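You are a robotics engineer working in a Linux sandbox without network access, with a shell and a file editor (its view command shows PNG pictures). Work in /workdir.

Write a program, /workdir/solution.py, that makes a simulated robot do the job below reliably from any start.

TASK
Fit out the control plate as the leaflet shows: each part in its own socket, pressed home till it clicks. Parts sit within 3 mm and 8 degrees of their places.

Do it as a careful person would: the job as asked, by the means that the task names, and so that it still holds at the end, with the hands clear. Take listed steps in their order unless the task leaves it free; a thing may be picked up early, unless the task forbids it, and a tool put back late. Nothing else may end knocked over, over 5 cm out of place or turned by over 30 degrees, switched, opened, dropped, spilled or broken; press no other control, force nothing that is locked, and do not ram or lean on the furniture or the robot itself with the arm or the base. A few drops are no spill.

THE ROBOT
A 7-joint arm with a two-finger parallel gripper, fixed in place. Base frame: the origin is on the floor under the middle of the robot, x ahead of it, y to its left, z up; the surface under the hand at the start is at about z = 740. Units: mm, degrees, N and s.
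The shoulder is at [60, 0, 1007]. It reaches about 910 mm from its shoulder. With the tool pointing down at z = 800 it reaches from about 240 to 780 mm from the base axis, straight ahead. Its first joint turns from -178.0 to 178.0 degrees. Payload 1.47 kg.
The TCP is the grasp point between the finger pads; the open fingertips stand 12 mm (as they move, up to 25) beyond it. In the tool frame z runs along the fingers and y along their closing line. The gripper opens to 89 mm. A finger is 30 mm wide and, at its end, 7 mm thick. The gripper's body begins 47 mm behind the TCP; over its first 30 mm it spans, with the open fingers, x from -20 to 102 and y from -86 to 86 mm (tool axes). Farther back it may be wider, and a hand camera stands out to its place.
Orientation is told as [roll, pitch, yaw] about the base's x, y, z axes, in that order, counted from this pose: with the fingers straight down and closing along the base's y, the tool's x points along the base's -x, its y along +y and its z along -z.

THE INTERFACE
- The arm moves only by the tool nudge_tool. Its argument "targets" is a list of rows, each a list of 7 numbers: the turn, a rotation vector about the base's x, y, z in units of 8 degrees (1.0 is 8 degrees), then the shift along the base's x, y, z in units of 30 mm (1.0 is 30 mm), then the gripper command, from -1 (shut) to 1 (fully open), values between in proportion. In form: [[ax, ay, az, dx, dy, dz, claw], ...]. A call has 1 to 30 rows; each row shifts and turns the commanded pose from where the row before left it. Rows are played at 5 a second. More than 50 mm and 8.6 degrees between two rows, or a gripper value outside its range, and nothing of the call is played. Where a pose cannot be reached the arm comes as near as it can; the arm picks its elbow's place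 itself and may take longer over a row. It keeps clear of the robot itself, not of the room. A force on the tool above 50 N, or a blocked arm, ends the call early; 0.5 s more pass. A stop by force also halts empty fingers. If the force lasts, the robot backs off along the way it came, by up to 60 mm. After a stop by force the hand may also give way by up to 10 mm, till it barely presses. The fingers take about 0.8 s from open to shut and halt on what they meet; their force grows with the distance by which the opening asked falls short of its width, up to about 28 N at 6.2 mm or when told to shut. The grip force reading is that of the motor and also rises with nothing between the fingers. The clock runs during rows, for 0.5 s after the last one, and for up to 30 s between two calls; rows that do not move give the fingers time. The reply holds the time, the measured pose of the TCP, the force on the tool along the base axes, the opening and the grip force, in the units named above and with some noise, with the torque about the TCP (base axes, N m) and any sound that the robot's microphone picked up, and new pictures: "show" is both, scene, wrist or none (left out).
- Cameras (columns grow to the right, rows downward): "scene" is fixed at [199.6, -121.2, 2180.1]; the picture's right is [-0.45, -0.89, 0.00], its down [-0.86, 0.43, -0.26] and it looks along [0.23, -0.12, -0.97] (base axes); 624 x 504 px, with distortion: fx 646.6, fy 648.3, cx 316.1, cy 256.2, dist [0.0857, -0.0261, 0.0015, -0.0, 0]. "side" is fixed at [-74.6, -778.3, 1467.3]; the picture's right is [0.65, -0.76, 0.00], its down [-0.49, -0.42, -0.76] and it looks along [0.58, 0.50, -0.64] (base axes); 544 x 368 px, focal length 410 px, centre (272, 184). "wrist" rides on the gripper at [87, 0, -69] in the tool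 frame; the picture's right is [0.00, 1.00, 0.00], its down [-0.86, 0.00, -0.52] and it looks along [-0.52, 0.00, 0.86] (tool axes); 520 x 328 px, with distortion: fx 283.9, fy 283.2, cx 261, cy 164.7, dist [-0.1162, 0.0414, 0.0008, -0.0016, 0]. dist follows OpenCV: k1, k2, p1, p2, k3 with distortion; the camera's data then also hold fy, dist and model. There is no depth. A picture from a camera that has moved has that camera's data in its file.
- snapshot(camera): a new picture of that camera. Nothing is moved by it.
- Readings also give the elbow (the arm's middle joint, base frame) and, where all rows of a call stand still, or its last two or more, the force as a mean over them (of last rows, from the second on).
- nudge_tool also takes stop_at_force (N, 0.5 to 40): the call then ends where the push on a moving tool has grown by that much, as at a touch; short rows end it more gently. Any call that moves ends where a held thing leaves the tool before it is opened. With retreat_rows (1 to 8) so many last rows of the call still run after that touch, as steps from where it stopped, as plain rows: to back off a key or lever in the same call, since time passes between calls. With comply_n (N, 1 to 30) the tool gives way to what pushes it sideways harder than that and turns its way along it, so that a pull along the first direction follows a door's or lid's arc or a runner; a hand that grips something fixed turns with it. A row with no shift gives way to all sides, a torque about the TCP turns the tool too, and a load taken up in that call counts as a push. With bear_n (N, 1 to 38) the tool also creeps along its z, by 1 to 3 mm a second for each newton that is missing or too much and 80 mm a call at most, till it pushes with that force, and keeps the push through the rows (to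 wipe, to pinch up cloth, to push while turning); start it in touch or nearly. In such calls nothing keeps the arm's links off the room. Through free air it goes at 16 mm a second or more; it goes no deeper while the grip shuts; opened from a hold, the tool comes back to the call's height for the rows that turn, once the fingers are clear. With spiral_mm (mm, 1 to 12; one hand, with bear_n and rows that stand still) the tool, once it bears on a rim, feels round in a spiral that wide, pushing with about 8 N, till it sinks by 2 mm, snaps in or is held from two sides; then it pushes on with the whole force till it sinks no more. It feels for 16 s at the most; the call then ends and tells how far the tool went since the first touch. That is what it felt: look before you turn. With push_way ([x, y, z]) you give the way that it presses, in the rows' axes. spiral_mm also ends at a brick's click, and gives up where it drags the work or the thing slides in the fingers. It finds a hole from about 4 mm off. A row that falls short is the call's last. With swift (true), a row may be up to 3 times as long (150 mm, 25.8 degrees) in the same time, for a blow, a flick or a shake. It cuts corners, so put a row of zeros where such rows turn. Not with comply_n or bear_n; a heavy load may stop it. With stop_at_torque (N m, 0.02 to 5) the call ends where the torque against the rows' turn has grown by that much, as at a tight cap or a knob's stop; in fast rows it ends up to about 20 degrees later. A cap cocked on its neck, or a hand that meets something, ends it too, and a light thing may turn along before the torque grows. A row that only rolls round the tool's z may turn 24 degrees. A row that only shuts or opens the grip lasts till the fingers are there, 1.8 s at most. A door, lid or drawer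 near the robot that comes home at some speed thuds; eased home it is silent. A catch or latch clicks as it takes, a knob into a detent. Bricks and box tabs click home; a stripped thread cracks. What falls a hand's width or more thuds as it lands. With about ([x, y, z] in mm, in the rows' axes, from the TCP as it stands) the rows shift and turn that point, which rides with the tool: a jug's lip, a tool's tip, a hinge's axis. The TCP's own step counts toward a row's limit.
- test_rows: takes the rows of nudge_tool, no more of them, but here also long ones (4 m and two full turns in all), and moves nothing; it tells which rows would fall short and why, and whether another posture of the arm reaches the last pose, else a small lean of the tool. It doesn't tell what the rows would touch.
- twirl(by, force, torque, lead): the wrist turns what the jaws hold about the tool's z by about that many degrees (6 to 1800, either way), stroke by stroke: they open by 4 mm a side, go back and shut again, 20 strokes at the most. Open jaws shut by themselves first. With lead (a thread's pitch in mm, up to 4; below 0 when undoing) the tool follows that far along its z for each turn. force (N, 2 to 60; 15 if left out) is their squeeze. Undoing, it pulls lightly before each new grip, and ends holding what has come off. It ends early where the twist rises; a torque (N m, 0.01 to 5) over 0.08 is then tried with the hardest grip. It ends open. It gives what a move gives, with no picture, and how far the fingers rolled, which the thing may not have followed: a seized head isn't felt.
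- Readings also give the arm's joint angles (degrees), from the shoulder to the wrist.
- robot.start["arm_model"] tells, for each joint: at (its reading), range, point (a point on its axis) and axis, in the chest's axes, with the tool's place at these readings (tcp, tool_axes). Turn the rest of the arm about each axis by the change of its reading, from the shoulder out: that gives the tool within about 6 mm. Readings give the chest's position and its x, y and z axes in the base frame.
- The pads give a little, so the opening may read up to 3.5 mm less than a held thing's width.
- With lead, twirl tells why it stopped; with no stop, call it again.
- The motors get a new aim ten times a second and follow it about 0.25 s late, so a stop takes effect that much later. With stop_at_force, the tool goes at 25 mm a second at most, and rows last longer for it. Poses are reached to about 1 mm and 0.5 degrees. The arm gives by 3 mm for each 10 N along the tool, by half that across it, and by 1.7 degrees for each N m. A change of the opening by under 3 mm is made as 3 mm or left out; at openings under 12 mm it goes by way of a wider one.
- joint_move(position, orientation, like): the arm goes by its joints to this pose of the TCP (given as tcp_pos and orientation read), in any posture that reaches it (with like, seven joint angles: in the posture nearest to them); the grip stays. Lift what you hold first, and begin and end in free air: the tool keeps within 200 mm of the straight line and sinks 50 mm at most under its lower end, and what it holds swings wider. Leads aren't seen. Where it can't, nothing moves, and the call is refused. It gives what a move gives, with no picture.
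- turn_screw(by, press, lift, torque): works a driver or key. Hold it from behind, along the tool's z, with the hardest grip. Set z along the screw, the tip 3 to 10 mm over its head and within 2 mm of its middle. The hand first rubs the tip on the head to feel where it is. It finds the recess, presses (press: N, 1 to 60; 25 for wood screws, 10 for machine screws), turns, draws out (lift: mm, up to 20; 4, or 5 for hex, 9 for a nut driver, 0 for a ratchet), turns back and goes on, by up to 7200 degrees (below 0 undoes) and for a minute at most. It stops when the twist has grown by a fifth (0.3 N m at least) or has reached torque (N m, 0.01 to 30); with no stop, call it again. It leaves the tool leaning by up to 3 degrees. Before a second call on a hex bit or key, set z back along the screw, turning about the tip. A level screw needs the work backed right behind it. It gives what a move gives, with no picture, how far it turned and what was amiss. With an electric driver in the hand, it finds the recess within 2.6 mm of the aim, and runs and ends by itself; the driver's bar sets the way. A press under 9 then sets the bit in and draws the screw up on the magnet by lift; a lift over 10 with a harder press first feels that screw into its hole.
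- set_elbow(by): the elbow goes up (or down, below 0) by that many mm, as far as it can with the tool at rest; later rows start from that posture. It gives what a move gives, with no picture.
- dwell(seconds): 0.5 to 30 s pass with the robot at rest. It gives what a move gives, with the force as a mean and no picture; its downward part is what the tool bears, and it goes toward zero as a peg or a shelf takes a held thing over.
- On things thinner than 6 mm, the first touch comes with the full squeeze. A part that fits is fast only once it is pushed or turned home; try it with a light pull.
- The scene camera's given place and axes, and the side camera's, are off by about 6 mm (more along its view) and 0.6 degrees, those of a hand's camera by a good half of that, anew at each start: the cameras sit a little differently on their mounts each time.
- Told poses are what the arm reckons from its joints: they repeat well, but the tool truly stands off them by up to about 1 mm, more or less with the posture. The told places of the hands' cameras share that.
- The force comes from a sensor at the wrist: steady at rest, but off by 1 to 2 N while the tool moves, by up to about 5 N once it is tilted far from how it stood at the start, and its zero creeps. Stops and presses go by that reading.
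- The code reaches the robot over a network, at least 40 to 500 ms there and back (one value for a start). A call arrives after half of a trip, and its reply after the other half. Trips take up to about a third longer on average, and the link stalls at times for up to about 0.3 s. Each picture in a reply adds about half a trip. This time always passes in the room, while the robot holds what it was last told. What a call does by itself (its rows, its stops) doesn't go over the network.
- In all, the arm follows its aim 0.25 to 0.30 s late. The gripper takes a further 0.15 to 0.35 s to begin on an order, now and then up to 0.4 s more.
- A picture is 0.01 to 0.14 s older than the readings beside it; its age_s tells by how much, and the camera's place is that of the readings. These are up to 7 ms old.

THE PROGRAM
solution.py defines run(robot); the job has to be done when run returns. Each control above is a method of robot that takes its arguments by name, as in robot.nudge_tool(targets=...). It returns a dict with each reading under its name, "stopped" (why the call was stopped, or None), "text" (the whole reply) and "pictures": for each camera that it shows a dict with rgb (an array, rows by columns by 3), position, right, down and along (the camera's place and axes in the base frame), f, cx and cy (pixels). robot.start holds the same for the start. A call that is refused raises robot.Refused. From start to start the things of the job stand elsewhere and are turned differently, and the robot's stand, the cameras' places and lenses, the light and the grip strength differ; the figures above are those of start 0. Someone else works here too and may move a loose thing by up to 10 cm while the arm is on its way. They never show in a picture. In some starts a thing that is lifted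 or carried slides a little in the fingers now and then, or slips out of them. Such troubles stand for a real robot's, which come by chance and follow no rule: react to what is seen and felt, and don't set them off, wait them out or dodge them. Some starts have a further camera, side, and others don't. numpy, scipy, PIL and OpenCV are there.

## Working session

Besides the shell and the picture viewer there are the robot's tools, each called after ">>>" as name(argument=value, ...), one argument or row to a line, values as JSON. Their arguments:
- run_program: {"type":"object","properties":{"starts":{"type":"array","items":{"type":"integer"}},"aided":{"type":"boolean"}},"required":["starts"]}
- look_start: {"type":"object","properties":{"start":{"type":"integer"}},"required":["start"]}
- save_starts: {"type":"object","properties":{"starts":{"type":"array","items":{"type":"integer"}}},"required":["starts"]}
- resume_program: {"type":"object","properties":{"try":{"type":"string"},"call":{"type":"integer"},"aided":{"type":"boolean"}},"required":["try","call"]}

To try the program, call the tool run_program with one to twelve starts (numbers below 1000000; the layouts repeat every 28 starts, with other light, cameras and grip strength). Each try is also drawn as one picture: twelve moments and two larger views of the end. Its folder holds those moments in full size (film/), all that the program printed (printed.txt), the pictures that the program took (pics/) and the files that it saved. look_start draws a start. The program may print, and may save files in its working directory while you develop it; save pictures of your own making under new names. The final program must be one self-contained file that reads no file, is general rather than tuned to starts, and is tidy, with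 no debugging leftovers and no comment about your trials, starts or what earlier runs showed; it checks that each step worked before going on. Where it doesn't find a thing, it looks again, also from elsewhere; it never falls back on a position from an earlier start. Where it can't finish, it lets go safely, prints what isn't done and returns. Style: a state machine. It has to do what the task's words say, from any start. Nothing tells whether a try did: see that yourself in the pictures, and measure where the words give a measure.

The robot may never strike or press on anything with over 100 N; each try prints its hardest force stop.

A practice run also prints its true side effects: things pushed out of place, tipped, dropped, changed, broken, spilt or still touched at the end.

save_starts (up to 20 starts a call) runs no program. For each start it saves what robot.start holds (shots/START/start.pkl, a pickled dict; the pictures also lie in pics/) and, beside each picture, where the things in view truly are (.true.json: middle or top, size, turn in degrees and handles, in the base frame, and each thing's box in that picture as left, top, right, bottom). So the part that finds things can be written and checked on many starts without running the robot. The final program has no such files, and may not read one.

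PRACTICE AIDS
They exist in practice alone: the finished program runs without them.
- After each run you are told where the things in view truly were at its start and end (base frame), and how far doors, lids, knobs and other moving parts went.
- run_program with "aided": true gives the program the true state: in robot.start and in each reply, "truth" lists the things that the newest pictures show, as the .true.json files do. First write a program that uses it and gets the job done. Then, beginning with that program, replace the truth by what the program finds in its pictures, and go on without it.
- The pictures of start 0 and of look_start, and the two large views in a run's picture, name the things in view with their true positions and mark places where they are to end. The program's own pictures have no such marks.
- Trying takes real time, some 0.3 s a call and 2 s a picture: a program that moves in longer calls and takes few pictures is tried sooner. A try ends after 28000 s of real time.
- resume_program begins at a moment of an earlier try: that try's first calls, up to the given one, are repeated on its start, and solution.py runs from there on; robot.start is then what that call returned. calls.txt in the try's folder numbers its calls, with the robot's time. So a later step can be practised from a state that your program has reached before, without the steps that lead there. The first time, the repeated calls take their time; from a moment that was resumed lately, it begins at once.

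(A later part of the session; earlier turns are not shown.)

```bash
cd /workdir && cat src/h_plan.py src/g_parts.py
```

```text
# ------------------------------------------------------------------ what stands where, and how to move among it

PLATE_BERTH = 45.0
LIFT = 14.0


class Room:
    """The bench with the plate, the parts and whatever else stands on it."""

    def __init__(self, kinematics):
        self.kinematics = kinematics
        self.bench, self.plate, self.chart = NOMINAL_BENCH, None, None
        self.parts = leaflet_parts()
        self.holders = [Thing("plug block", block_model()), Thing("fuse cradle", cradle_model(), alike=180)]
        self.fixtures = []

    def known(self, without=None):
        return [thing for thing in self.holders + self.parts if thing.at is not None and thing is not without]

    def obstacles(self, without=None):
        boxes = [thing.box() for thing in self.known(without)]
        return Obstacles(self.fixtures + PLATE.boxes(self.plate) + boxes, self.bench)

    def fitted(self):
        return [part for part in self.parts if part.fitted]

    def place_plate(self, at):
        self.plate = flat_pose(*at[:2, 3], self.bench, heading(at[:3, 0]))
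        for part in self.fitted():
            part.at = self.plate @ part.seat

    def fixed_boxes(self):
        return PLATE.boxes(self.plate) + [part.box() for part in self.fitted()]

    def scenery(self, without=None):
        return [(PLATE, self.plate)] + [(thing.model, thing.at) for thing in self.known(without)]

    def assembly(self):
        """One model of the plate with the parts fitted so far."""
        return Model(PLATE.pieces + [(apply(part.seat, corners), paint) for part in self.fitted()
                                     for corners, paint in part.model.pieces if np.ptp(corners, axis=0).max() > 10])

    def resting(self, model, xy, rotation):
        """The pose of a model that rests on the bench with its middle over a point."""
        lowest = (model.hull @ rotation[2]).min()
        return pose((*(np.asarray(xy) - (rotation @ model.middle)[:2]), self.bench - lowest), rotation)

    def over_goal(self, part, move):
        """The part's pose where carrying it ends."""
        return shifted(self.plate @ move.goal, Z * (part.depth + 7)) if move.fits else shifted(move.goal, Z * 12)

    def gates(self, place):
        """The points just outside the plate's side and end that are nearest to a place."""
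        x, y, _ = apply(inverse(self.plate), place)
        end, side = PLATE.high[:2] + PLATE_BERTH
        return apply(self.plate, [(x, np.copysign(side, y), 0), (np.copysign(end, x), y, 0)])

    def free_spots(self, part, obstacles):
        """Clear places to set a part down: roomy ones on its way that the arm reaches well come first."""
        spots = self.chart.spots()
        space = obstacles.beside(np.column_stack([spots, np.full(len(spots), self.bench + 8)]))
        space -= np.linalg.norm(part.model.high[:2])
        reach = np.linalg.norm(spots - self.kinematics.shoulder[:2], axis=1)
        gate = self.gates(apply(self.plate, part.seat[:3, 3]))[0]
        way = np.linalg.norm(spots - part.at[:2, 3], axis=1) + np.linalg.norm(spots - gate[:2], axis=1)
        merit = np.minimum(space, 70) - 0.3 * np.maximum(np.abs(reach - 500) - 90, 0) - 0.06 * way
        chosen = []
        for k in np.argsort(-merit):
            if space[k] > 18 and all(np.linalg.norm(spots[k] - other) > 60 for other in chosen):
                chosen.append(spots[k])
        return chosen[:10]

    def viewpoint(self, target, distance, facing, leans):
        """A pose from which the hand's camera sees a point clear of the fingers, as near
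        as can be to this facing and to the first of the leans."""
        obstacles = self.obstacles()
        options = itertools.product(enumerate(leans), range(-165, 181, 15))
        for (_, lean), spin in sorted(options, key=lambda option: 40 * option[0][0] + abs(option[1])):
            tool = hand_pose(target, facing + spin, lean)
            tool = shifted(tool, -tool[:3, :3] @ (CAMERA_PLACE + distance * turn(Y, -23) @ Z))
            joints = self.kinematics.solve(tool, 8.0)
            if (joints is not None and tool[2, 3] > self.bench + 85 and obstacles.around_hand(tool, FULL_OPENING) > 10
                    and obstacles.around_arm(self.kinematics.forward(joints)[1]) > 5):
                return tool
        return None

    def tracks(self, start, goal, obstacles):
        """Lines of points for carrying a part between two places, as (cost, points between them).
        A stretch costs more where it does not lead over the bare bench."""
        corners = [(*((PLATE.high[:2] + PLATE_BERTH) * signs), 0) for signs in itertools.product((1, -1), repeat=2)]
        nodes = np.vstack([start, goal, self.gates(start), self.gates(goal), apply(self.plate, corners)])
        nodes[:, 2] = self.bench + 8
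        legs = nodes[None] - nodes[:, None]
        points = (nodes[:, None, None] + np.linspace(0, 1, 25)[:, None] * legs[:, :, None]).reshape(-1, 3)
        weights = 1 + 5 * (obstacles.beside(points) < 20) + 30 * (self.chart.inland(points) < 35)
        costs = np.linalg.norm(legs, axis=2) * weights.reshape(len(nodes), len(nodes), -1).mean(2) + 40
        tracks = [(sum(costs[leg] for leg in itertools.pairwise((0, *way, 1))), nodes[list(way)])
                  for count in range(4) for way in itertools.permutations(range(2, len(nodes)), count)]
        return [tracks[0], *sorted((track for track in tracks if track[0] < tracks[0][0]), key=lambda t: t[0])[:5]]

    def route(self, joints, goal, opening, obstacles, load):
        """A clear way to a pose: the height to rise to first, and the postures to pass.
        `load` holds points of what is carried, in the tool's frame."""
        solve, forward = self.kinematics.solve, self.kinematics.forward
        points = np.vstack([HAND_BODY, finger_points(round(opening)), load])
        start, last = forward(joints)[0], solve(goal)
        if last is None:
            return None

        def level_of(tool):
            return apply(tool, points)[:, 2].min() - self.bench

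        def levelled(tool, level):
            return shifted(tool, Z * (level - level_of(tool)))

        def raised(tool, level):
            higher = (shifted(tool, Z * height) for height in np.arange(level - level_of(tool), 0, -15))
            return next((at for at in higher if solve(at) is not None), tool)

        def drawn_in(tool, level):
            out = tool[:3, 3] * (1, 1, 0)
            inward = unit(out) * (np.clip(np.linalg.norm(out), 380, 520) - np.linalg.norm(out))
            return levelled(shifted(tool, inward), max(level, level_of(tool)))

        def straightened(postures):
            """The same way with further postures, which keep the tool to straight lines and to its level."""
            passed = postures[:1]
            for a, b in itertools.pairwise(postures):
                ends = forward(a)[0], forward(b)[0]
                for share in np.linspace(0, 1, int(np.abs(b - a).max() / 22) + 2)[1:-1]:
                    place = (1 - share) * ends[0][:3, 3] + share * ends[1][:3, 3]
                    level = (1 - share) * level_of(ends[0]) + share * level_of(ends[1])
                    passed.append(solve(levelled(pose(place, forward(a + share * (b - a))[0][:3, :3]), level)))
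                passed.append(b)
            return [q for q in passed if q is not None]

        def along(track, level):
            lengths = np.cumsum(np.linalg.norm(np.diff([start[:3, 3], *track, goal[:3, 3]], axis=0)[:, :2], axis=1))
            return [levelled(pose(place, forward(joints + (last - joints) * length / lengths[-1])[0][:3, :3]), level)
                    for place, length in zip(track, lengths)]

        def clear(postures):
            ends = [apply(forward(q)[0], points) for q in (postures[0], postures[-1])]
            rooms = [max(obstacles.distance(end) - 1, 3) for end in ends]
            floor = min(12, *(end[:, 2].min() - self.bench - 1 for end in ends))
            for a, b in itertools.pairwise(postures):
                for q in np.linspace(a, b, int(np.abs(b - a).max() / 2.5) + 2):
                    tool, joint_points, _ = forward(q)
                    now = apply(tool, points)
                    wanted = min(18, *(room + 0.08 * np.abs(now - end).max() for room, end in zip(rooms, ends)))
                    if (obstacles.distance(now) < wanted or now[:, 2].min() < self.bench + floor
                            or obstacles.around_arm(joint_points) < 0):
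                        return False
            return True

        if len(load):
            ways = [(cost + 5 * level, track, level) for cost, track in self.tracks(start[:3, 3], goal[:3, 3], obstacles)
                    for level in (25, 40, 55, 70, 90, 130)]
            ways = [way[1:] for way in sorted(ways, key=lambda way: way[0])]
        else:
            ways = [((), level) for level in (90, 130)]
        for track, level in ways + [(None, 110), ((), 200), (None, 150), (None, 200), ((), 290), (None, 290)]:
            between = [drawn_in(tool, level) for tool in (start, goal)] if track is None else along(track, level)
            tools = [raised(start, level), *between, raised(goal, level)]
            postures = [joints if tool is start else solve(tool) for tool in tools]
            if all(q is not None for q in postures) and (clear(postures) or clear(postures := straightened(postures))):
                self.way = (level, len(postures), "in" if track is None else apply(inverse(self.plate), np.array([start[:3, 3], *track, goal[:3, 3]]))[:, :2].round().astype(int).tolist())  #dbg
                return tools[0][2, 3] - start[2, 3], postures[1:]
        return None


@dataclass
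class Move:
    """One pick and place: the tool in the part's frame, the openings before, on and after it,
    and where the part goes: on the plate if it `fits`, else in the base frame."""

    hand: np.ndarray
    opening: float
    width: float
    release: float
    goal: np.ndarray
    fits: bool


class Planner:
    """Finds the next move of a part. One that cannot be fitted as it lies is first set down
    within easy reach, or stood upright there."""

    LEANS = sorted(range(-45, 71, 5), key=lambda lean: abs(lean - 1))

    def __init__(self, room, part):
        self.room, self.part, self.kinematics = room, part, room.kinematics
        self.obstacles = room.obstacles(part)
        self.spots = room.free_spots(part, self.obstacles)
        self.margin, self.seatings = 2.5, []

    def plan(self):
        self.seatings = list(self.seat_grasps())
        for steps, self.margin in ((0, 3.0), (1, 7.0), (2, 7.0), (0, 1.0), (1, 2.5), (2, 2.5), (3, 2.5),
                                   (0, 0.3), (1, 0.3), (2, 0.3), (3, 0.3)):
            for move in itertools.islice(self.first_moves(self.part.at, steps) if self.seatings else (), 5):
                if self.has_route(self.kinematics.solve(shifted(self.part.at @ move.hand, Z * LIFT)), move):
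                    return move
        return None

    def has_route(self, joints, move):
        goal = self.room.over_goal(self.part, move) @ move.hand
        return joints is not None and self.room.route(joints, goal, move.width, self.obstacles, self.part.load(move.hand))

    def first_moves(self, at, steps):
        """The moves after which the part can be fitted with so many set-downs in all."""
        if steps == 0:
            yield from self.fittings(at)
            return
        rests = sorted((Z, X, -X, Y, -Y, -Z), key=lambda up: -up @ at[2, :3])
        for up in [up for up in rests[1:5] if up[2] > rests[0][2]] + rests[:1]:
            if 1 - up[2] >= steps or (up[2] > 0 and not self.part.stands):
                continue
            for hand, opening, width in itertools.islice(self.picks(at, up), 3):
                moves = (Move(hand, opening, width, release, goal, False)
                         for goal, release in itertools.islice(self.places(hand, width, up), 12)
                         if any(self.first_moves(goal, steps - 1)))
                yield from itertools.islice(moves, 2)

    def space(self, tool, opening, width):
        """The least room that the hand has on its way down to a pose and as it shuts there."""
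        for height in (0, 50):
            joints = self.kinematics.solve(shifted(tool, Z * height), 7.0)
            if joints is None or self.obstacles.around_arm(self.kinematics.forward(joints)[1]) < 0:
                return -np.inf
        if apply(tool, finger_points(round(width)))[:, 2].min() < self.room.bench + 0.3:
            return -np.inf
        stations = [(0, width)] + [(height, opening) for height in (0, 10, 22, 45)]
        return min(self.obstacles.around_hand(shifted(tool, Z * h), o) for h, o in stations)

    def widest(self, tool, width, extras, margin):
        """The first of the openings that has room at a pose, or None."""
        for extra in extras:
            opening = min(width + extra, FULL_OPENING)
            space = self.space(tool, opening, width)
            if space >= margin:
                return opening
            if space < -12:
                break
        return None

    def opening(self, tool, width):
        return self.widest(tool, width, (20, 13, 8) if self.margin > 0.5 else (8, 4), self.margin)

    def seat_grasps(self):
        """The grasps that have room at the socket: (tool on the part, width, seat, release, merit)."""
        part, plate = self.part, self.room.plate
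        ways = [X, Y] if part.axis is None else [Y]
        for lean, closing, side, spin in itertools.product([0] if part.stands else self.LEANS, ways, (1, -1),
                                                           range(0, 360, part.alike)):
            seat = part.seat @ pose(rotation=turn(Z, spin))
            width, goal = part.width(closing), plate @ seat
            y = side * (turn(Z, -spin) @ closing if part.axis is Z else closing)
            rotation = np.column_stack([np.cross(y, -Z), y, -Z]) @ turn(Y, lean)
            hand = pose(Z * part.tips - rotation[:, 2] * tip_reach(width), rotation)
            space = self.space(goal @ hand, width + 4, width)
            if space > 0.5:
                release = self.widest(goal @ hand, width, (12, 8), 2.5) or width + 4
                yield hand, width, seat, release, min(space, 5) - 0.13 * width - abs(lean) - self.wrist_cost(goal @ hand)

    def wrist_cost(self, tool):
        roll = abs(self.kinematics.solve(tool)[6])
        return 0.005 * roll + 0.1 * max(roll - 140, 0)

    def fittings(self, at):
        """The moves that take the upright part straight into its socket, the best first."""
        options = []
        for hand, width, seat, release, merit in self.seatings if at[2, 2] > 0.98 else ():
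            opening = self.opening(at @ hand, width)
            if opening:
                options.append((merit + 0.1 * opening - self.wrist_cost(at @ hand), Move(hand, opening, width, release, seat, True)))
        return [move for _, move in sorted(options, key=lambda option: -option[0])]

    def picks(self, at, up):
        """Grasps of the part as it lies with which it can be set down with `up` upward."""
        part, now = self.part, at[2, :3]
        closings = [c for c in part.closings(at) if abs(c @ up) < 0.01]
        options = []
        for closing, side, lean in itertools.product(closings, (1, -1), self.LEANS):
            y = side * closing
            z = turn(y, lean) @ unit(y * (y @ now) - now)
            after = np.degrees(np.arctan2(np.cross(y, z) @ up, -z @ up))
            if -45.1 < after < 70.1:
                strain = max(max(a - 1, -1.7 * a) for a in (lean, after))
                options.append((strain + 0.1 * part.width(closing) + 25 * abs(closing[2]), np.column_stack([np.cross(y, z), y, z])))
        floors = [(way, (part.model.hull @ way).min()) for way in (now, up)]
        for _, rotation in sorted(options, key=lambda option: option[0]):
            width = part.width(rotation[:, 1])
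            if self.kinematics.solve(at @ pose(part.body.mean(1) - 20 * rotation[:, 2], rotation)) is None:
                continue
            for lift in (2.5, 6, 10, 15):
                hand = self.pad_place(rotation, width, floors, lift)
                opening = hand is not None and self.opening(at @ hand, width)
                if opening:
                    yield hand, opening, width
                    break

    def pad_place(self, rotation, width, floors, lift):
        """The tool's pose on the part that gives the pads the best hold and keeps the fingertips
        `lift` above each floor, given as (up, level) in the part's frame."""
        face, axes = self.part.face(rotation[:, 1]), rotation[:, ::2]
        middle = face.mean(0)
        face = (face - middle) @ axes
        tips = np.stack(np.meshgrid(np.arange(-20, 20.5), np.arange(-16, 14.5, 0.5)), -1).reshape(-1, 2)
        for up, level in floors:
            corner = FINGER_HALF_WIDTH * abs(rotation[:, 0] @ up) + (width / 2 + 17) * abs(rotation[:, 1] @ up)
            tips = tips[(middle + tips @ axes.T) @ up - corner > level + lift]
        if not len(tips):
            return None
        off = face - tips[:, None]
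        held = (np.abs(off[..., 0]) < FINGER_HALF_WIDTH - 1) & (off[..., 1] < -1) & (off[..., 1] > -30)
        centre = np.linalg.norm(held @ face, axis=1) / np.maximum(held.sum(1), 1)
        k = np.argmax(held.mean(1) - 0.02 * centre - 0.002 * np.abs(tips[:, 0]) + 0.004 * tips[:, 1])
        if held[k].mean() < 0.12 or centre[k] > 16:
            return None
        return pose(middle + axes @ tips[k] - rotation[:, 2] * tip_reach(width), rotation)

    def places(self, hand, width, up):
        """Poses on the bench, with `up` upward, in which this grasp can leave the part."""
        across = unit(up * (up @ hand[:3, 1]) - hand[:3, 1])
        level = np.array([np.cross(across, up), across, up])
        for spot in self.spots:
            outward = heading(spot - self.kinematics.shoulder[:2])
            for facing in (0, 35, -35, 70, -70, 110, -110, 150, -150):
                goal = self.room.resting(self.part.model, spot, turn(Z, outward + facing) @ level)
                release = self.widest(goal @ hand, width, (20, 13), self.margin + 3)
                if release:
                    yield goal, release

    def way_down(self, joints, hand, width):
        """A move from a posture that sets the held part down on any face, upright if it can be."""
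        for up in (Z, X, -X, Y, -Y, -Z):
            if abs(up @ hand[:3, 1]) < 0.2 and (self.part.stands or abs(up[2]) < 0.5):
                for goal, release in itertools.islice(self.places(hand, width, up), 5):
                    move = Move(hand, release, width, release, goal, False)
                    if self.has_route(joints, move):
                        return move
        return None
@dataclass(eq=False)
class Thing:
    """`alike` is the turn about its upright axis after which it looks the same, `axis` the axis
    it is round about, `lies` how it is usually put out, `at` its pose as last seen, and `known`
    whether that was from close by. The card alone does not stand by itself."""

    name: str
    model: Model
    alike: int = 360
    axis: np.ndarray = None
    lies: np.ndarray = field(default_factory=lambda: np.eye(3))
    at: np.ndarray = None
    known: bool = False
    stands: bool = True
    fitted: bool = False

    def box(self):
        """The room that a holder takes."""
        return self.model.boxes(self.at)[0]

    def rests(self):
        """All the ways in which it can come to lie."""
        if self.axis is X:
            return [np.eye(3)]
        sides = [turn(Y, -90)] + [turn(Y, 90), turn(X, 90), turn(X, -90)] * (self.axis is None)
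        return [np.eye(3), *sides, turn(X, 180)]


@dataclass(eq=False, kw_only=True)
class Part(Thing):
    """`seat` is its fitted pose on the plate, `body` the box that the pads may hold, and `tips` the
    fingertips' height on it for fitting. It meets its socket `depth` above its seat, is safely in it
    below `catch`, and clicks under less than `push`; `thumb` is where its top may be pressed.
    `letters` are inked points of a label that tells its way round. A `dropped` part may lie anyhow."""

    seat: np.ndarray
    body: np.ndarray
    tips: float
    depth: float
    catch: float = 5.0
    push: float = 21.0
    thumb: tuple = (0, 0)
    letters: np.ndarray = None
    dropped: bool = False
    clicked: bool = False
    setbacks: int = 0

    def box(self):
        """The room that it takes; a dome counts only up to its rim."""
        if self.axis is Z:
            return self.at @ pose(self.body.mean(1)), np.ptp(self.body, axis=1) / 2
        return self.model.box(self.at)

    def load(self, hand):
        """Points all round it, in the frame of the tool that holds it."""
        return apply(inverse(hand), shell(self.model.low, self.model.high, 9))

    def closings(self, at):
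        """The directions, in its frame, along which the fingers can close on it as it lies."""
        up = at[2, :3]
        if self.axis is None:
            ways = [X, Y, Z]
        elif abs(self.axis @ up) > 0.9:
            ways = [turn(self.axis, a) @ Y for a in range(0, 180, 15)]
        else:
            ways = [unit(np.cross(self.axis, up)), self.axis]
        return [way for way in ways if abs(way @ up) < 0.55]

    def across_round(self, closing):
        return self.axis is not None and abs(self.axis @ closing) < 0.5

    def width(self, closing):
        size = np.append(np.ptp(self.body, axis=1)[:2], self.model.high[2])
        return size[1] if self.across_round(closing) else np.abs(closing) @ size

    def face(self, closing):
        """Points midway between the two places where pads that close this way can bear."""
        grid = np.stack(np.meshgrid(*[np.linspace(a, b, 9)[1:-1] for a, b in self.body]), -1).reshape(-1, 3)
        middle = self.body.mean(1)
        if self.across_round(closing):
            return middle + np.outer(np.unique((grid - middle) @ self.axis), self.axis)
        return grid[np.abs((grid - middle) @ closing) < 1e-6] + closing * (closing @ (self.model.high[2] / 2 * Z - middle))


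def leaflet_parts():
    """The parts in the order in which the leaflet fits them."""
    def part(name, model, place, size, heights, tips, depth, **more):
        body = np.array([span(0, size[0]), span(0, size[1]), heights], float)
        return Part(name, model, seat=pose(place), body=body, tips=tips, depth=depth, **more)

    parts = [part("control box", box_model(), (-58, 46, 13), (56, 52), (10, 54), 28, 8.5, thumb=(0, 10)),
             part("flame card", card_model(), (-1, 46, 13.7), (12, 28), (37, 49.6), 36, 7.5, stands=False)]
    parts += [part(f"{paint} relay", relay_model(paint), (x, 46, 16.6), (22, 28), (8, 40), 20, 7,
                   lies=turn(Y, -90), letters=RELAY_LETTERS) for paint, x in RELAY_BASES.items()]
    parts += [part(f"{paint} plug", plug_model(paint, length), (x, -50, 12.5), (length, 16), (8, 28), 13, 8,
                   lies=turn(X, 90)) for paint, (x, length) in HEADERS.items()]
    parts += [part(f"fuse {k + 1}", fuse_model(), (39, y, 22.2), (51, 14), (0, 14), 4, 6.5,
                   catch=1.2, push=13, axis=X, alike=180) for k, y in enumerate(FUSE_ROWS)]
    parts += [part("fuse cover", cover_model(), (39, -48, 14), (66, 53.8), (0, 26.3), 10, 22.5, catch=2.5, push=18, alike=180)]
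    parts += [part(f"{paint} lens", lens_model(paint), (94, y, 17.6), (22, 22), (0, 15), 5, 7.2, axis=Z, alike=30)
              for paint, y in LAMPS.items()]
    return parts + [part("timer knob", knob_model(), (125, -47, 20), (23.6, 23.6), (0, 17), 5, 9, axis=Z)]


PLATE = plate_model()
```

```bash
cd /workdir && cat src/i_find.py
```

```text
# ------------------------------------------------------------------ finding things in pictures

ON_BENCH = (6, 6, 0.3, 0.2, 0.2, 10)
ANYHOW = (4, 4, 4, 10, 10, 10)


def silhouettes(view, boxes, grow=0.0):
    """The pixels that boxes cover."""
    mask = np.zeros((view.height, view.width), np.uint8)
    for at, halves in boxes:
        local = apply(inverse(view.pose) @ at, shell(-halves - grow, halves + grow, 45))
        local = local[(local[:, 2] > 5) & (np.hypot(local[:, 0], local[:, 1]) < 3 * local[:, 2])]
        if len(local) > 2:
            cv2.fillConvexPoly(mask, cv2.convexHull(view.pixels(local).round().astype(np.int32)), 1)
    return mask > 0


def scenery_likeness(view, scenery):
    """How well each pixel agrees with what the (model, pose) pairs would show at or next to it."""
    grid = np.stack(np.meshgrid(np.arange(0.5, view.width, 2), np.arange(0.5, view.height, 2)), -1)
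    paints = trace(view, scenery, grid.reshape(-1, 2))[2].reshape(grid.shape[:2]).astype(np.uint8)
    paints = cv2.resize(paints, (view.width, view.height), interpolation=cv2.INTER_NEAREST)
    alike = np.zeros(paints.shape)
    for paint in np.unique(paints):
        near = cv2.dilate((paints == paint).astype(np.uint8), np.ones((3, 3))) > 0
        seen = view.tone[near]
        alike[near] = np.maximum(alike[near], likeness(seen, PAINT_RGB[paint], 0.35, 1.1) if paint else bench_likeness(seen))
    return alike


class Sight:
    """A view in which things are sought by their colours, against the bench or the scenery given.
    The fingers, and the boxes given, hide part of it."""

    def __init__(self, view, hiding=(), grow=1.5, scenery=None):
        self.view, self.layers = view, {}
        hidden = silhouettes(view, hiding, grow)
        for model, at in view.screens:
            for corners, _ in model.pieces:
                outline = cv2.convexHull(view.project(apply(at, corners)).round().astype(np.int32))
                cv2.fillConvexPoly(hidden.view(np.uint8), outline, 1)
        self.shown = 1 - cv2.dilate(hidden.astype(np.float32), np.ones((3, 3)))
        self.ground = bench_likeness(view.tone) if scenery is None else scenery_likeness(view, scenery)
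        self.stack = np.dstack([view.tone, self.ground]).astype(np.float32)

    def likeness(self, seen, paint, darkest, brightest):
        """As `likeness`, allowing for a strong colour that is brighter than the camera can tell."""
        rgb = PAINT_RGB[paint]
        clipped = np.minimum(rgb, 255 * PAINT_RGB[0] / self.view.bench)
        clipped = np.where(rgb.min(-1, keepdims=True) < 110, clipped, rgb)
        alike = likeness(seen, rgb, darkest, brightest)
        return alike if (clipped == rgb).all() else np.maximum(alike, likeness(seen, clipped, 0.85, 1.15))

    def layer(self, paint):
        """How much more each pixel looks like a paint than like the background."""
        if paint not in self.layers:
            darkest = 0.9 if PAINTS[paint] == "clear" else 0.8 * shade(paint, 0)
            self.layers[paint] = (self.likeness(self.view.tone, paint, darkest, 1.2) - self.ground) * self.shown
        return self.layers[paint]

    def blobs(self, model, bench):
        """Patches that have a model's colours and about its size: (pixel, area, place on the bench)."""
        _, _, paints, areas = model.skin
        shares = np.bincount(paints, areas) / areas.sum()
        own = np.max([self.layer(paint) for paint in np.flatnonzero(shares > 0.03)], axis=0) > 0.3
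        main = self.layer(shares.argmax()) > 0.3
        if PAINTS[shares.argmax()] == "clear":
            own |= self.layer(PAINTS.index("white")) > 0.3
        own = cv2.morphologyEx(own.astype(np.uint8), cv2.MORPH_CLOSE, np.ones((3, 3)))
        own = cv2.morphologyEx(own, cv2.MORPH_OPEN, np.ones((3, 3)))
        count, labels, stats, centres = cv2.connectedComponentsWithStats(own, connectivity=4)
        size = np.sort(model.high - model.low)
        places = self.view.on_plane(centres, bench + size[0] / 2)
        local = apply(inverse(self.view.pose), places)
        area = stats[:, 4] * local[:, 2] ** 3 / np.linalg.norm(local, axis=1) / self.view.f.prod()
        good = (area > 0.25 * size[0] * size[1]) & (area < 2.4 * size[1] * size[2]) & (np.arange(count) > 0)
        good &= np.bincount(labels[main], minlength=count) > 0.15 * stats[:, 4]
        return [(centres[k], stats[k, 4], places[k]) for k in np.flatnonzero(good)]

    def spread(self, model, poses):
        """For each pose and point of the skin: its pixel, its shade, the area it shows with,
        and how much it differs from the bench."""
        points, normals, paints, areas = model.skin
        relative = inverse(self.view.pose) @ poses
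        local = points @ relative[:, :3, :3].transpose(0, 2, 1) + relative[:, None, :3, 3]
        facing = -(normals @ relative[:, :3, :3].transpose(0, 2, 1) * local).sum(2)
        shown = areas * np.maximum(facing, 0) * self.view.f.prod() / np.maximum(local[..., 2], 20) ** 3
        light = shade(paints, poses[:, 2, :3] @ normals.T)
        differs = np.where((paints == PAINTS.index("clear")) & (light < 0.85), 0.15, 1.0)
        return self.view.pixels(local), light, shown, differs

    def agreement(self, model, pixels, light, shown, differs, blob_area=0):
        """From 0 to 1: how well the picture's colours bear out each pose."""
        seen, paints = self.view.sample(pixels, self.stack), model.skin[2]
        visible = self.view.sample(pixels, self.shown) * self.view.inside(pixels)
        alike = self.likeness(seen, paints, 0.8 * self.view.light * light ** 1.6, np.minimum(1.35 * light, 1.2))
        if paints[0] == PAINTS.index("clear"):
            alike = np.maximum(alike, 0.8 * self.likeness(seen, PAINTS.index("white"), 0.8, 1.2))
        gain = (shown * visible * differs * (alike - 0.7 * seen[..., 3])).sum(1)
        return gain / np.maximum((shown * differs * (0.3 + 0.7 * visible)).sum(1), blob_area + 1e-6)

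    def score(self, model, poses, whole=False):
        """The agreement for each pose; if `whole`, a pose that covers less of the picture scores less."""
        pixels, light, shown, differs = self.spread(model, np.array(poses))
        return self.agreement(model, pixels, light, shown, differs, whole * (shown * differs).sum(1).max())

    def poses_on(self, thing, blob, rests, room, step=10):
        """The poses in which a thing may make a blob, with their scores, the best first."""
        centre, area, place = blob
        poses = np.array([room.resting(thing.model, place[:2], turn(Z, yaw) @ rest) for rest in rests
                          for yaw in range(0, thing.alike if rest[2, 2] > 0.9 else 360, step)])
        pixels, light, shown, differs = self.spread(thing.model, poses)
        weights = (shown * differs)[..., None]
        offset = centre - (pixels * weights).sum(1) / weights.sum(1)
        nudges = 0.06 * np.sqrt(area) * np.array([(0, 0), (1, 1), (1, -1), (-1, 1), (-1, -1)])
        scores = np.array([self.agreement(thing.model, pixels + (offset + n)[:, None], light, shown, differs, area)
                           for n in nudges])
        for at, shift in zip(poses, offset + nudges[scores.argmax(0)]):
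            middle = apply(at, thing.model.middle)
            at[:3, 3] += self.view.on_plane(self.view.project(middle) + shift, middle[2]) - middle
        return [(scores[:, k].max(), poses[k]) for k in np.argsort(-scores.max(0))]


class Chart:
    """The bench from above, pieced together from views."""

    CELL = 5.0

    def __init__(self, sights, bench):
        self.sights, self.bench = sights, bench
        self.cells = np.stack(np.meshgrid(np.arange(120, 1100, self.CELL), np.arange(-950, 950, self.CELL),
                                          indexing="ij"), -1)
        seen, shown = self.gather(0)
        votes = (shown & (seen[..., 3] > 0.5)).sum(0)
        self.clear = cv2.morphologyEx((votes > 0).astype(np.uint8), cv2.MORPH_OPEN, np.ones((3, 3)))
        self.clear = cv2.morphologyEx(self.clear, cv2.MORPH_CLOSE, np.ones((3, 3)))
        _, labels, stats, _ = cv2.connectedComponentsWithStats(self.clear, connectivity=4)
        rows, columns = np.nonzero(labels == 1 + stats[1:, 4].argmax())
        corners = cv2.boxPoints(cv2.minAreaRect(np.column_stack([columns, rows]).astype(np.float32)))
        self.top = cv2.fillConvexPoly(np.zeros_like(self.clear), corners.round().astype(np.int32), 1)
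        self.on_top = cv2.distanceTransform(np.pad(self.top, 1), cv2.DIST_L2, 3)[1:-1, 1:-1] * self.CELL
        self.tall = np.zeros_like(self.clear)

    def gather(self, height):
        """What each view shows of the cells at a height over the bench, and whether it shows them."""
        points = np.dstack([self.cells, np.full(self.cells.shape[:2], self.bench + height)])
        seen, shown = [], []
        for sight in self.sights:
            local = apply(inverse(sight.view.pose), points)
            pixels = sight.view.pixels(local)
            seen.append(sight.view.sample(pixels, sight.stack))
            shown.append(sight.view.inside(pixels) & (local[..., 2] > 0) & (sight.view.sample(pixels, sight.shown) > 0.9))
        return np.array(seen), np.array(shown)

    def cell(self, places):
        index = np.round((places[..., :2] - self.cells[0, 0]) / self.CELL).astype(int)
        return tuple(np.clip(index, 0, np.array(self.top.shape) - 1).T)

    def inland(self, places):
        """How far places are from the bench's edge."""
        return self.on_top[self.cell(places)]

    def holds(self, place):
        """Whether a place is on the bench and not under something tall."""
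        return self.inland(place) > self.CELL and not self.tall[self.cell(place)]

    def plate_poses(self, model):
        """Where the plate, with bare bench around it, matches the views best."""
        seen, shown = self.gather(16)
        weights = shown * np.array([0.15 if s.view.tool is None else 1 for s in self.sights])[:, None, None]
        picture = (seen[..., :3] * weights[..., None]).sum(0) / (weights.sum(0)[..., None] + 1e-6) * (1, 3, 3)
        picture = cv2.GaussianBlur(picture.astype(np.float32), (0, 0), 1)
        grid = np.stack(np.meshgrid(*[np.arange(-38, 39) * self.CELL] * 2, [-1e5], indexing="ij"), -1)[:, :, 0]
        found = []
        for yaw in range(0, 360, 5):
            at = flat_pose(0, 0, 0, yaw)
            face = model.cast(at, 1e5 * Z, unit(grid.reshape(-1, 3)))[1].reshape(grid.shape[:2])
            pattern = PAINT_TONES[np.where(face < 0, 0, model.paints[face])] * np.float32((1, 3, 3))
            mask = (np.abs(grid @ at[:3, :2]) < (158, 103)).all(2).astype(np.float32)
            match = cv2.matchTemplate(picture, cv2.GaussianBlur(pattern, (0, 0), 1), cv2.TM_CCOEFF_NORMED, mask=mask)
            match[(self.on_top[38:-38, 38:-38] < 70) | ~(match < 1)] = -1
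            for _ in range(2):
                _, best, _, (column, row) = cv2.minMaxLoc(match)
                found.append((best, flat_pose(*self.cells[row + 38, column + 38], self.bench, yaw)))
                cv2.circle(match, (column, row), 20, -1, -1)
        self.found = sorted(found, key=lambda item: -item[0])  #dbg
        return [at for _, at in sorted(found, key=lambda item: -item[0])]

    def tall_boxes(self, boxes):
        """Boxes around all that covers the bench besides the given boxes: the leaflet, the bins."""
        blocked = (self.on_top > 10) & (self.clear == 0)
        for at, halves in boxes:
            blocked &= (np.abs((self.cells - at[:2, 3]) @ at[:2, :2]) > halves[:2] + 14).any(2)
        core = cv2.morphologyEx(blocked.astype(np.uint8), cv2.MORPH_OPEN, np.ones((15, 15)))
        blocked = cv2.morphologyEx(blocked.astype(np.uint8), cv2.MORPH_OPEN, np.ones((6, 6)), anchor=(2, 2))
        self.tall = blocked & cv2.dilate(core, np.ones((15, 15)))
        found = []
        for row in range(0, len(self.tall) - 2, 3):
            edges = np.flatnonzero(np.diff(self.tall[row:row + 3].max(0), prepend=0, append=0))
            for a, b in edges.reshape(-1, 2):
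                middle = (self.cells[row, a] + self.cells[row + 2, b - 1]) / 2
                found.append((pose((*middle, self.bench + 135)), np.array([1.5 * self.CELL, (b - a) * self.CELL / 2, 135])))
        return found

    def spots(self):
        """Places on the bare bench, well away from its edges."""
        return self.cells[::3, ::3][((self.on_top > 60) & (self.clear > 0))[::3, ::3]]


def sightings(thing, sights, room):
    """Where the views may show a thing lying as usual: (score, pose), the best first."""
    found = []
    for sight in sights:
        for blob in sight.blobs(thing.model, room.bench):
            if room.chart.holds(blob[2]):
                score, at = sight.poses_on(thing, blob, [thing.lies], room)[0]
                score = max(score, 0) * (0.75 if sight.view.tool is None else 1)
                found.append((score, blob[1] * score ** 3, at, apply(at, thing.model.middle)))
    groups = []
    for score, detail, at, middle in sorted(found, key=lambda item: -item[1]):
        group = next((g for g in groups if np.linalg.norm(g[2] - middle) < 25), None)
        if group is None:
            groups.append(([score], at, middle))
        else:
            group[0].append(score)
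    scored = [(max(scores) + 0.1 * min(sum(scores) - max(scores), 1.5), at) for scores, at, _ in groups]
    return sorted(scored, key=lambda item: -item[0])


def assign(things, sights, room, least=0.3):
    """Shares out the sightings among the things so that they agree best."""
    places, options = [], {}
    for row, thing in enumerate(things):
        for score, at in sightings(thing, sights, room):
            middle = apply(at, thing.model.middle)[:2]
            column = next((k for k, place in enumerate(places) if np.linalg.norm(place - middle) < 25), len(places))
            places += [middle] * (column == len(places))
            options.setdefault((row, column), (score, at))
    scores = np.zeros((len(things), len(places) + 1))
    for cell, (score, _) in options.items():
        scores[cell] = score if score > least else 0
    for row, column in zip(*linear_sum_assignment(scores, maximize=True)):
        if scores[row, column]:
            things[row].at = options[row, column][1]
            things[row].score = scores[row, column]  #dbg


def find_plate(room, views):
    """The best fit of the plate, with what is fitted on it, to the views."""
    model = room.assembly()
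    guesses = [room.plate] * (room.plate is not None)
    for at in room.chart.plate_poses(model):
        if len(guesses) < 4 and all(np.greater(gap(at, other), (20, 10)).any() for other in guesses):
            guesses.append(at)
    return max((fit(model, at, views, (10, 10, 2, 0.1, 0.1, 4), (5, 3, 1.5), spacing=4) for at in guesses),
               key=lambda found: found.support)


def locate_plate(view, room):
    """The fit of the plate to one near view, which takes out the arm's error in that posture."""
    return fit(PLATE, room.plate, [view], (1.5, 1.5, 0.6, 0.1, 0.1, 0.3), (3, 1.5, 1), spacing=3,
               around=[(part.model, part.at) for part in room.fitted()])


def take_stock(room, views):
    """Enters in the room the loose things and the obstacles that views from high above show."""
    def known_boxes():
        return [thing.box() for thing in room.known()]

    sights = [Sight(view, room.fixed_boxes()) for view in views]
    assign([holder for holder in room.holders if holder.at is None], sights, room, 0.45)
    card = next(part for part in room.parts if not part.stands)
    if card.at is None and not card.dropped and room.holders[0].at is not None:
        card.at = room.holders[0].at @ pose(CARD_IN_BLOCK)
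    room.chart.tall_boxes([PLATE.box(room.plate)] + known_boxes())
    sights = [Sight(view, room.fixed_boxes() + known_boxes()) for view in views]
    assign([part for part in room.parts if part.at is None and (part.stands or part.dropped)], sights, room)
    room.fixtures = room.chart.tall_boxes([PLATE.box(room.plate)] + known_boxes())


@dataclass
class Found:
    pose: np.ndarray
    support: float
    colour: float

    @property
    def merit(self):
        return self.support + self.colour

    @property
    def convincing(self):
        return self.support > 0.4 and self.colour > 0.4 and self.merit > 1.0


def same_turn(thing, a, b, within=25):
    """Whether two poses of a thing have, as far as can be seen, the same orientation."""
    return any(gap(a @ pose(rotation=turn(Z, spin)), b)[1] < within for spin in range(0, 360, thing.alike))


def colour_scores(model, poses, sights, whole=False):
    return np.mean([sight.score(model, poses, whole) for sight in sights], axis=0)


def varied(thing, at, shifts, turns):
    """Poses made by shifting a thing and turning it about its middle."""
    middle = apply(at, thing.model.middle)
    return [pose(middle + shift, spin) @ pose(-middle) @ at for shift in shifts for spin in turns]


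def nearby(thing, at):
    shifts = [(dx, dy, 0) for dx in range(-8, 9, 4) for dy in range(-8, 9, 4)]
    return varied(thing, at, shifts, [turn(Z, spin) for spin in (0, -8, 8)])


def rolled_up(part, at):
    """The pose of a round part that lies on its side, rolled till its usual side is upward."""
    if part.axis is None or abs(at[2, :3] @ part.axis) > 0.9:
        return at
    options = [at @ pose(part.model.middle, turn(part.axis, roll)) @ pose(-part.model.middle) for roll in range(360)]
    return max(options, key=lambda option: option[2, :3] @ (Z if part.axis is X else X))


def read_key(part, at, sights):
    """The pose turned about the part's own axis to agree with its label or pointer, where these show."""
    views = [sight.view for sight in sights if unit(sight.view.pose[:3, 3] - at[:3, 3]) @ at[:3, 2] > 0.55]
    if views and part.letters is not None:
        inked, blank = (sum(view.sample(view.project(apply(at, part.letters * (1, side, 1))), view.tone)[:, 0].mean()
                            for view in views) for side in (1, -1))
        read_key.margin = blank - inked  #dbg
        return at @ pose(rotation=turn(Z, 180 * (inked > blank + 0.03)))
    if views and part.axis is Z and part.alike == 360:
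        turned = [at @ pose(rotation=turn(Z, spin)) for spin in range(0, 360, 4)]
        at = turned[colour_scores(part.model, turned, sights).argmax()]
        return fit(part.model, at, views, (0.5, 0.5, 0.3, 0.2, 0.2, 10), (2, 1.2, 1), at[:3, :3], 1.2).pose
    return at


def refine(part, at, sights, spread=ON_BENCH, axes=np.eye(3), around=(), widths=(5, 2.5, 1.2)):
    """Fits a part's edges from a rough pose, and judges the result."""
    found = fit(part.model, at, [sight.view for sight in sights], spread, widths, axes, 1.8, around)
    return Found(found.pose, found.support, colour_scores(part.model, [found.pose], sights)[0])


def distinct(part, guesses, options, count, apart=6, turned=25):
    """Adds to the guesses the best of the scored options that differ from them."""
    options = sorted(options, key=lambda option: -option[0])
    for score, at in options:
        if len(guesses) >= count or score < max(0.2, options[0][0] - 0.2):
            break
        middle = apply(at, part.model.middle)
        if not any(np.linalg.norm(apply(other, part.model.middle) - middle) < apart and same_turn(part, at, other, turned)
                   for other in guesses):
            guesses.append(at)
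    return guesses


def tumbles(part, sights, room, blobs):
    """Rough poses, with their scores, of a part that lies anyhow on other things and makes one of the blobs."""
    model, random = part.model, np.random.default_rng(0)
    turns = Rotation.random(900, random_state=0).as_matrix()

    def scored(middles, rotations):
        poses = np.array([pose(middle - rotation @ model.middle, rotation) for middle, rotation in zip(middles, rotations)])
        return poses, colour_scores(model, poses, sights, whole=True)

    places = np.array([view.on_plane(pixel, room.bench + height) for view, pixel in blobs for height in range(8, 90, 7)])
    if not len(places):
        return []
    merit = scored(np.repeat(places, 12, axis=0), np.tile(turns[:12], (len(places), 1, 1)))[1].reshape(-1, 12).mean(1)
    first = places[merit.argmax()]
    second = places[np.where(np.linalg.norm(places - first, axis=1) > 30, merit, -1).argmax()]
    poses, scores = scored(np.repeat([first, second], len(turns), axis=0), np.tile(turns, (2, 1, 1)))
    for size in (1, 0.7, 0.4):
        best = np.repeat(poses[np.argsort(-scores)[:30]], 20, axis=0) if size == 1 else np.repeat(poses, 20, axis=0)
        noise = size * random.normal(size=(len(best), 6)) * (np.arange(len(best)) % 20 > 0)[:, None]
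        poses, scores = scored(best[:, :3, :3] @ model.middle + best[:, :3, 3] + 3 * noise[:, :3],
                               Rotation.from_rotvec(0.15 * noise[:, 3:]).as_matrix() @ best[:, :3, :3])
        kept = scores.reshape(-1, 20).argmax(1) + np.arange(0, len(scores), 20)
        poses, scores = poses[kept], scores[kept]
    return list(zip(scores, poses))


def locate(part, sights, room, reach):
    """The best pose for a part within reach of where it was, with a liking for the expected one.
    One that was dropped may lie on other things, which takes two views to tell."""
    scenery = room.scenery(part) if part.dropped else ()
    close = nearby(part, part.at)
    guesses = [part.at, close[colour_scores(part.model, close, sights).argmax()]]
    if not part.stands:
        guesses += [at @ pose(rotation=turn(Z, 180)) for at in guesses]
    rests = [rest for rest in part.rests() if part.stands or abs(rest[2, 2]) < 0.5]
    blobs = [(sight, blob) for sight in sights for blob in sight.blobs(part.model, room.bench)
             if np.linalg.norm(blob[2][:2] - part.at[:2, 3]) < reach]
    options = [option for sight, blob in blobs for option in sight.poses_on(part, blob, rests, room)]
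    results = [refine(part, at, sights, around=scenery) for at in distinct(part, guesses, options, 13)]
    if part.dropped and len(sights) > 1:
        seat = room.plate @ part.seat
        guesses = [shifted(seat, Z * part.depth * share) @ pose(rotation=turn(Z, spin))
                   for share in (0.3, 1) for spin in (0, 180) if gap(seat, part.at)[0] < reach]
        options = tumbles(part, sights, room, [(sight.view, blob[0]) for sight, blob in blobs])
        results += [refine(part, at, sights, ANYHOW, around=scenery, widths=(5, 3, 2, 1.2))
                    for at in guesses + distinct(part, [], options, 10, 5, 18)]

    def liking(found):
        usual = found.pose[2, :3] @ part.lies[2] > 0.9 and not part.dropped
        expected = part.known and same_turn(part, found.pose, part.at)
        lowest, level = apply(found.pose, part.model.hull)[:, 2].min() - room.bench, np.abs(found.pose[2, :3]).max() > 0.9999
        return (found.merit + 0.15 * usual + 0.1 * expected - 0.04 * (found.pose[2, 2] < -0.9)
                + 0.08 * (level and abs(lowest) < 1) + 0.05 * min(lowest + 2, 0))

    results.sort(key=liking, reverse=True)
    locate.results = results  #dbg
    results[0].pose = rolled_up(part, read_key(part, results[0].pose, sights))
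    return results[0]


def confirm(part, sight, room):
    """The part's pose where it is still about where it was measured, else the best one around there."""
    found = refine(part, part.at, [sight], (2, 2, 0.3, 0.2, 0.2, 3), around=room.scenery(part) if part.dropped else (),
                   widths=(3, 1.5, 1))
    locate.results = [found]  #dbg
    if found.convincing and found.support > 0.55 or (part.dropped and found.support > 0.45 and found.colour > 0.2):
        return Found(read_key(part, found.pose, [sight]), max(found.support, 0.55), max(found.colour, 0.55))
    return locate(part, [sight], room, 130)


def locate_in_hand(part, at, sight, room, jarred):
    """The pose of a held part, which may have slid along the pads or turned between them. One view
    tells small slides poorly, so the part is taken to sit as it did, unless it was `jarred` or clearly does not."""
    def fitted(guess, along, pitch):
        return refine(part, guess, [sight], (2.5, 0.3, along, 0.3, pitch, 0.4), axes, [(PLATE, room.plate)], (4, 2.5, 1.5, 1))

    axes = sight.view.tool[:3, :3]
    shifts = [axes @ (dx, 0, dz) for dx in range(-12, 13, 3) for dz in range(-9, 16, 3)]
    poses = varied(part, at, shifts, [turn(axes[:, 1], pitch) for pitch in range(-32, 33, 8)])
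    guesses = distinct(part, [at], list(zip(sight.score(part.model, poses), poses)), 9, 3.5, 9)
    firm, slid = fitted(at, 0.06, 0.15), fitted(at, 2, 0.15)
    results = [(0.08 * (gap(firm.pose, at)[0] < 1), firm), (0.04, slid)] + [(0, fitted(guess, 2, 4)) for guess in guesses]
    return max(results, key=lambda result: result[0] * (not jarred) + 1.4 * result[1].support + 0.6 * result[1].colour
               - 0.007 * sum(gap(result[1].pose, at)))[1]


def seating(part, seat, sights, room):
    """How high a part stands over its seat and how far it leans, with the fit that tells so."""
    around = [(PLATE, room.plate)] + [(other.model, other.at) for other in room.fitted() if other is not part]
    results = [refine(part, shifted(seat, Z * height), sights, (0.5, 0.5, 3, 3, 3, 1.5), around=around, widths=(4, 2, 1))
               for height in (0, 3.5, part.depth)]
    found = max(results, key=lambda found: found.merit - 0.01 * (found.pose[2, 3] - seat[2, 3]))
    return found.pose[2, 3] - seat[2, 3], angle_between(found.pose[:3, 2] if part.axis is not X else
                                                        np.cross(found.pose[:3, 0], seat[:3, 1]), Z), found


def notice_moves(room, view, without):
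    """Updates the things that a view shows elsewhere than they were; tells whether there were any."""
    def covered(thing):
        pixels = view.project(apply(thing.at, thing.model.skin[0]))
        return (view.sample(pixels[None], sight.shown) * view.inside(pixels)).mean() < 0.6

    sight = Sight(view, room.fixed_boxes() + [without.box()])
    loose = [thing for thing in room.known(without) if thing.stands and not thing.fitted]
    unseen = [thing for thing in loose if sight.score(thing.model, nearby(thing, thing.at)).max() < 0.35]
    rest = Sight(view, room.fixed_boxes() + [thing.box() for thing in room.known() if thing not in unseen], 5)
    moved = False
    for thing in unseen:
        for score, at in sightings(thing, [rest], room)[:1]:
            if score > (0.8 if covered(thing) else 0.62) and 6 < np.linalg.norm(at[:2, 3] - thing.at[:2, 3]) < 125:
                log("  noticed", thing.name, at[:3, 3] - thing.at[:3, 3], score)  #dbg
                thing.at, thing.known, moved = at, False, True
    return moved
```

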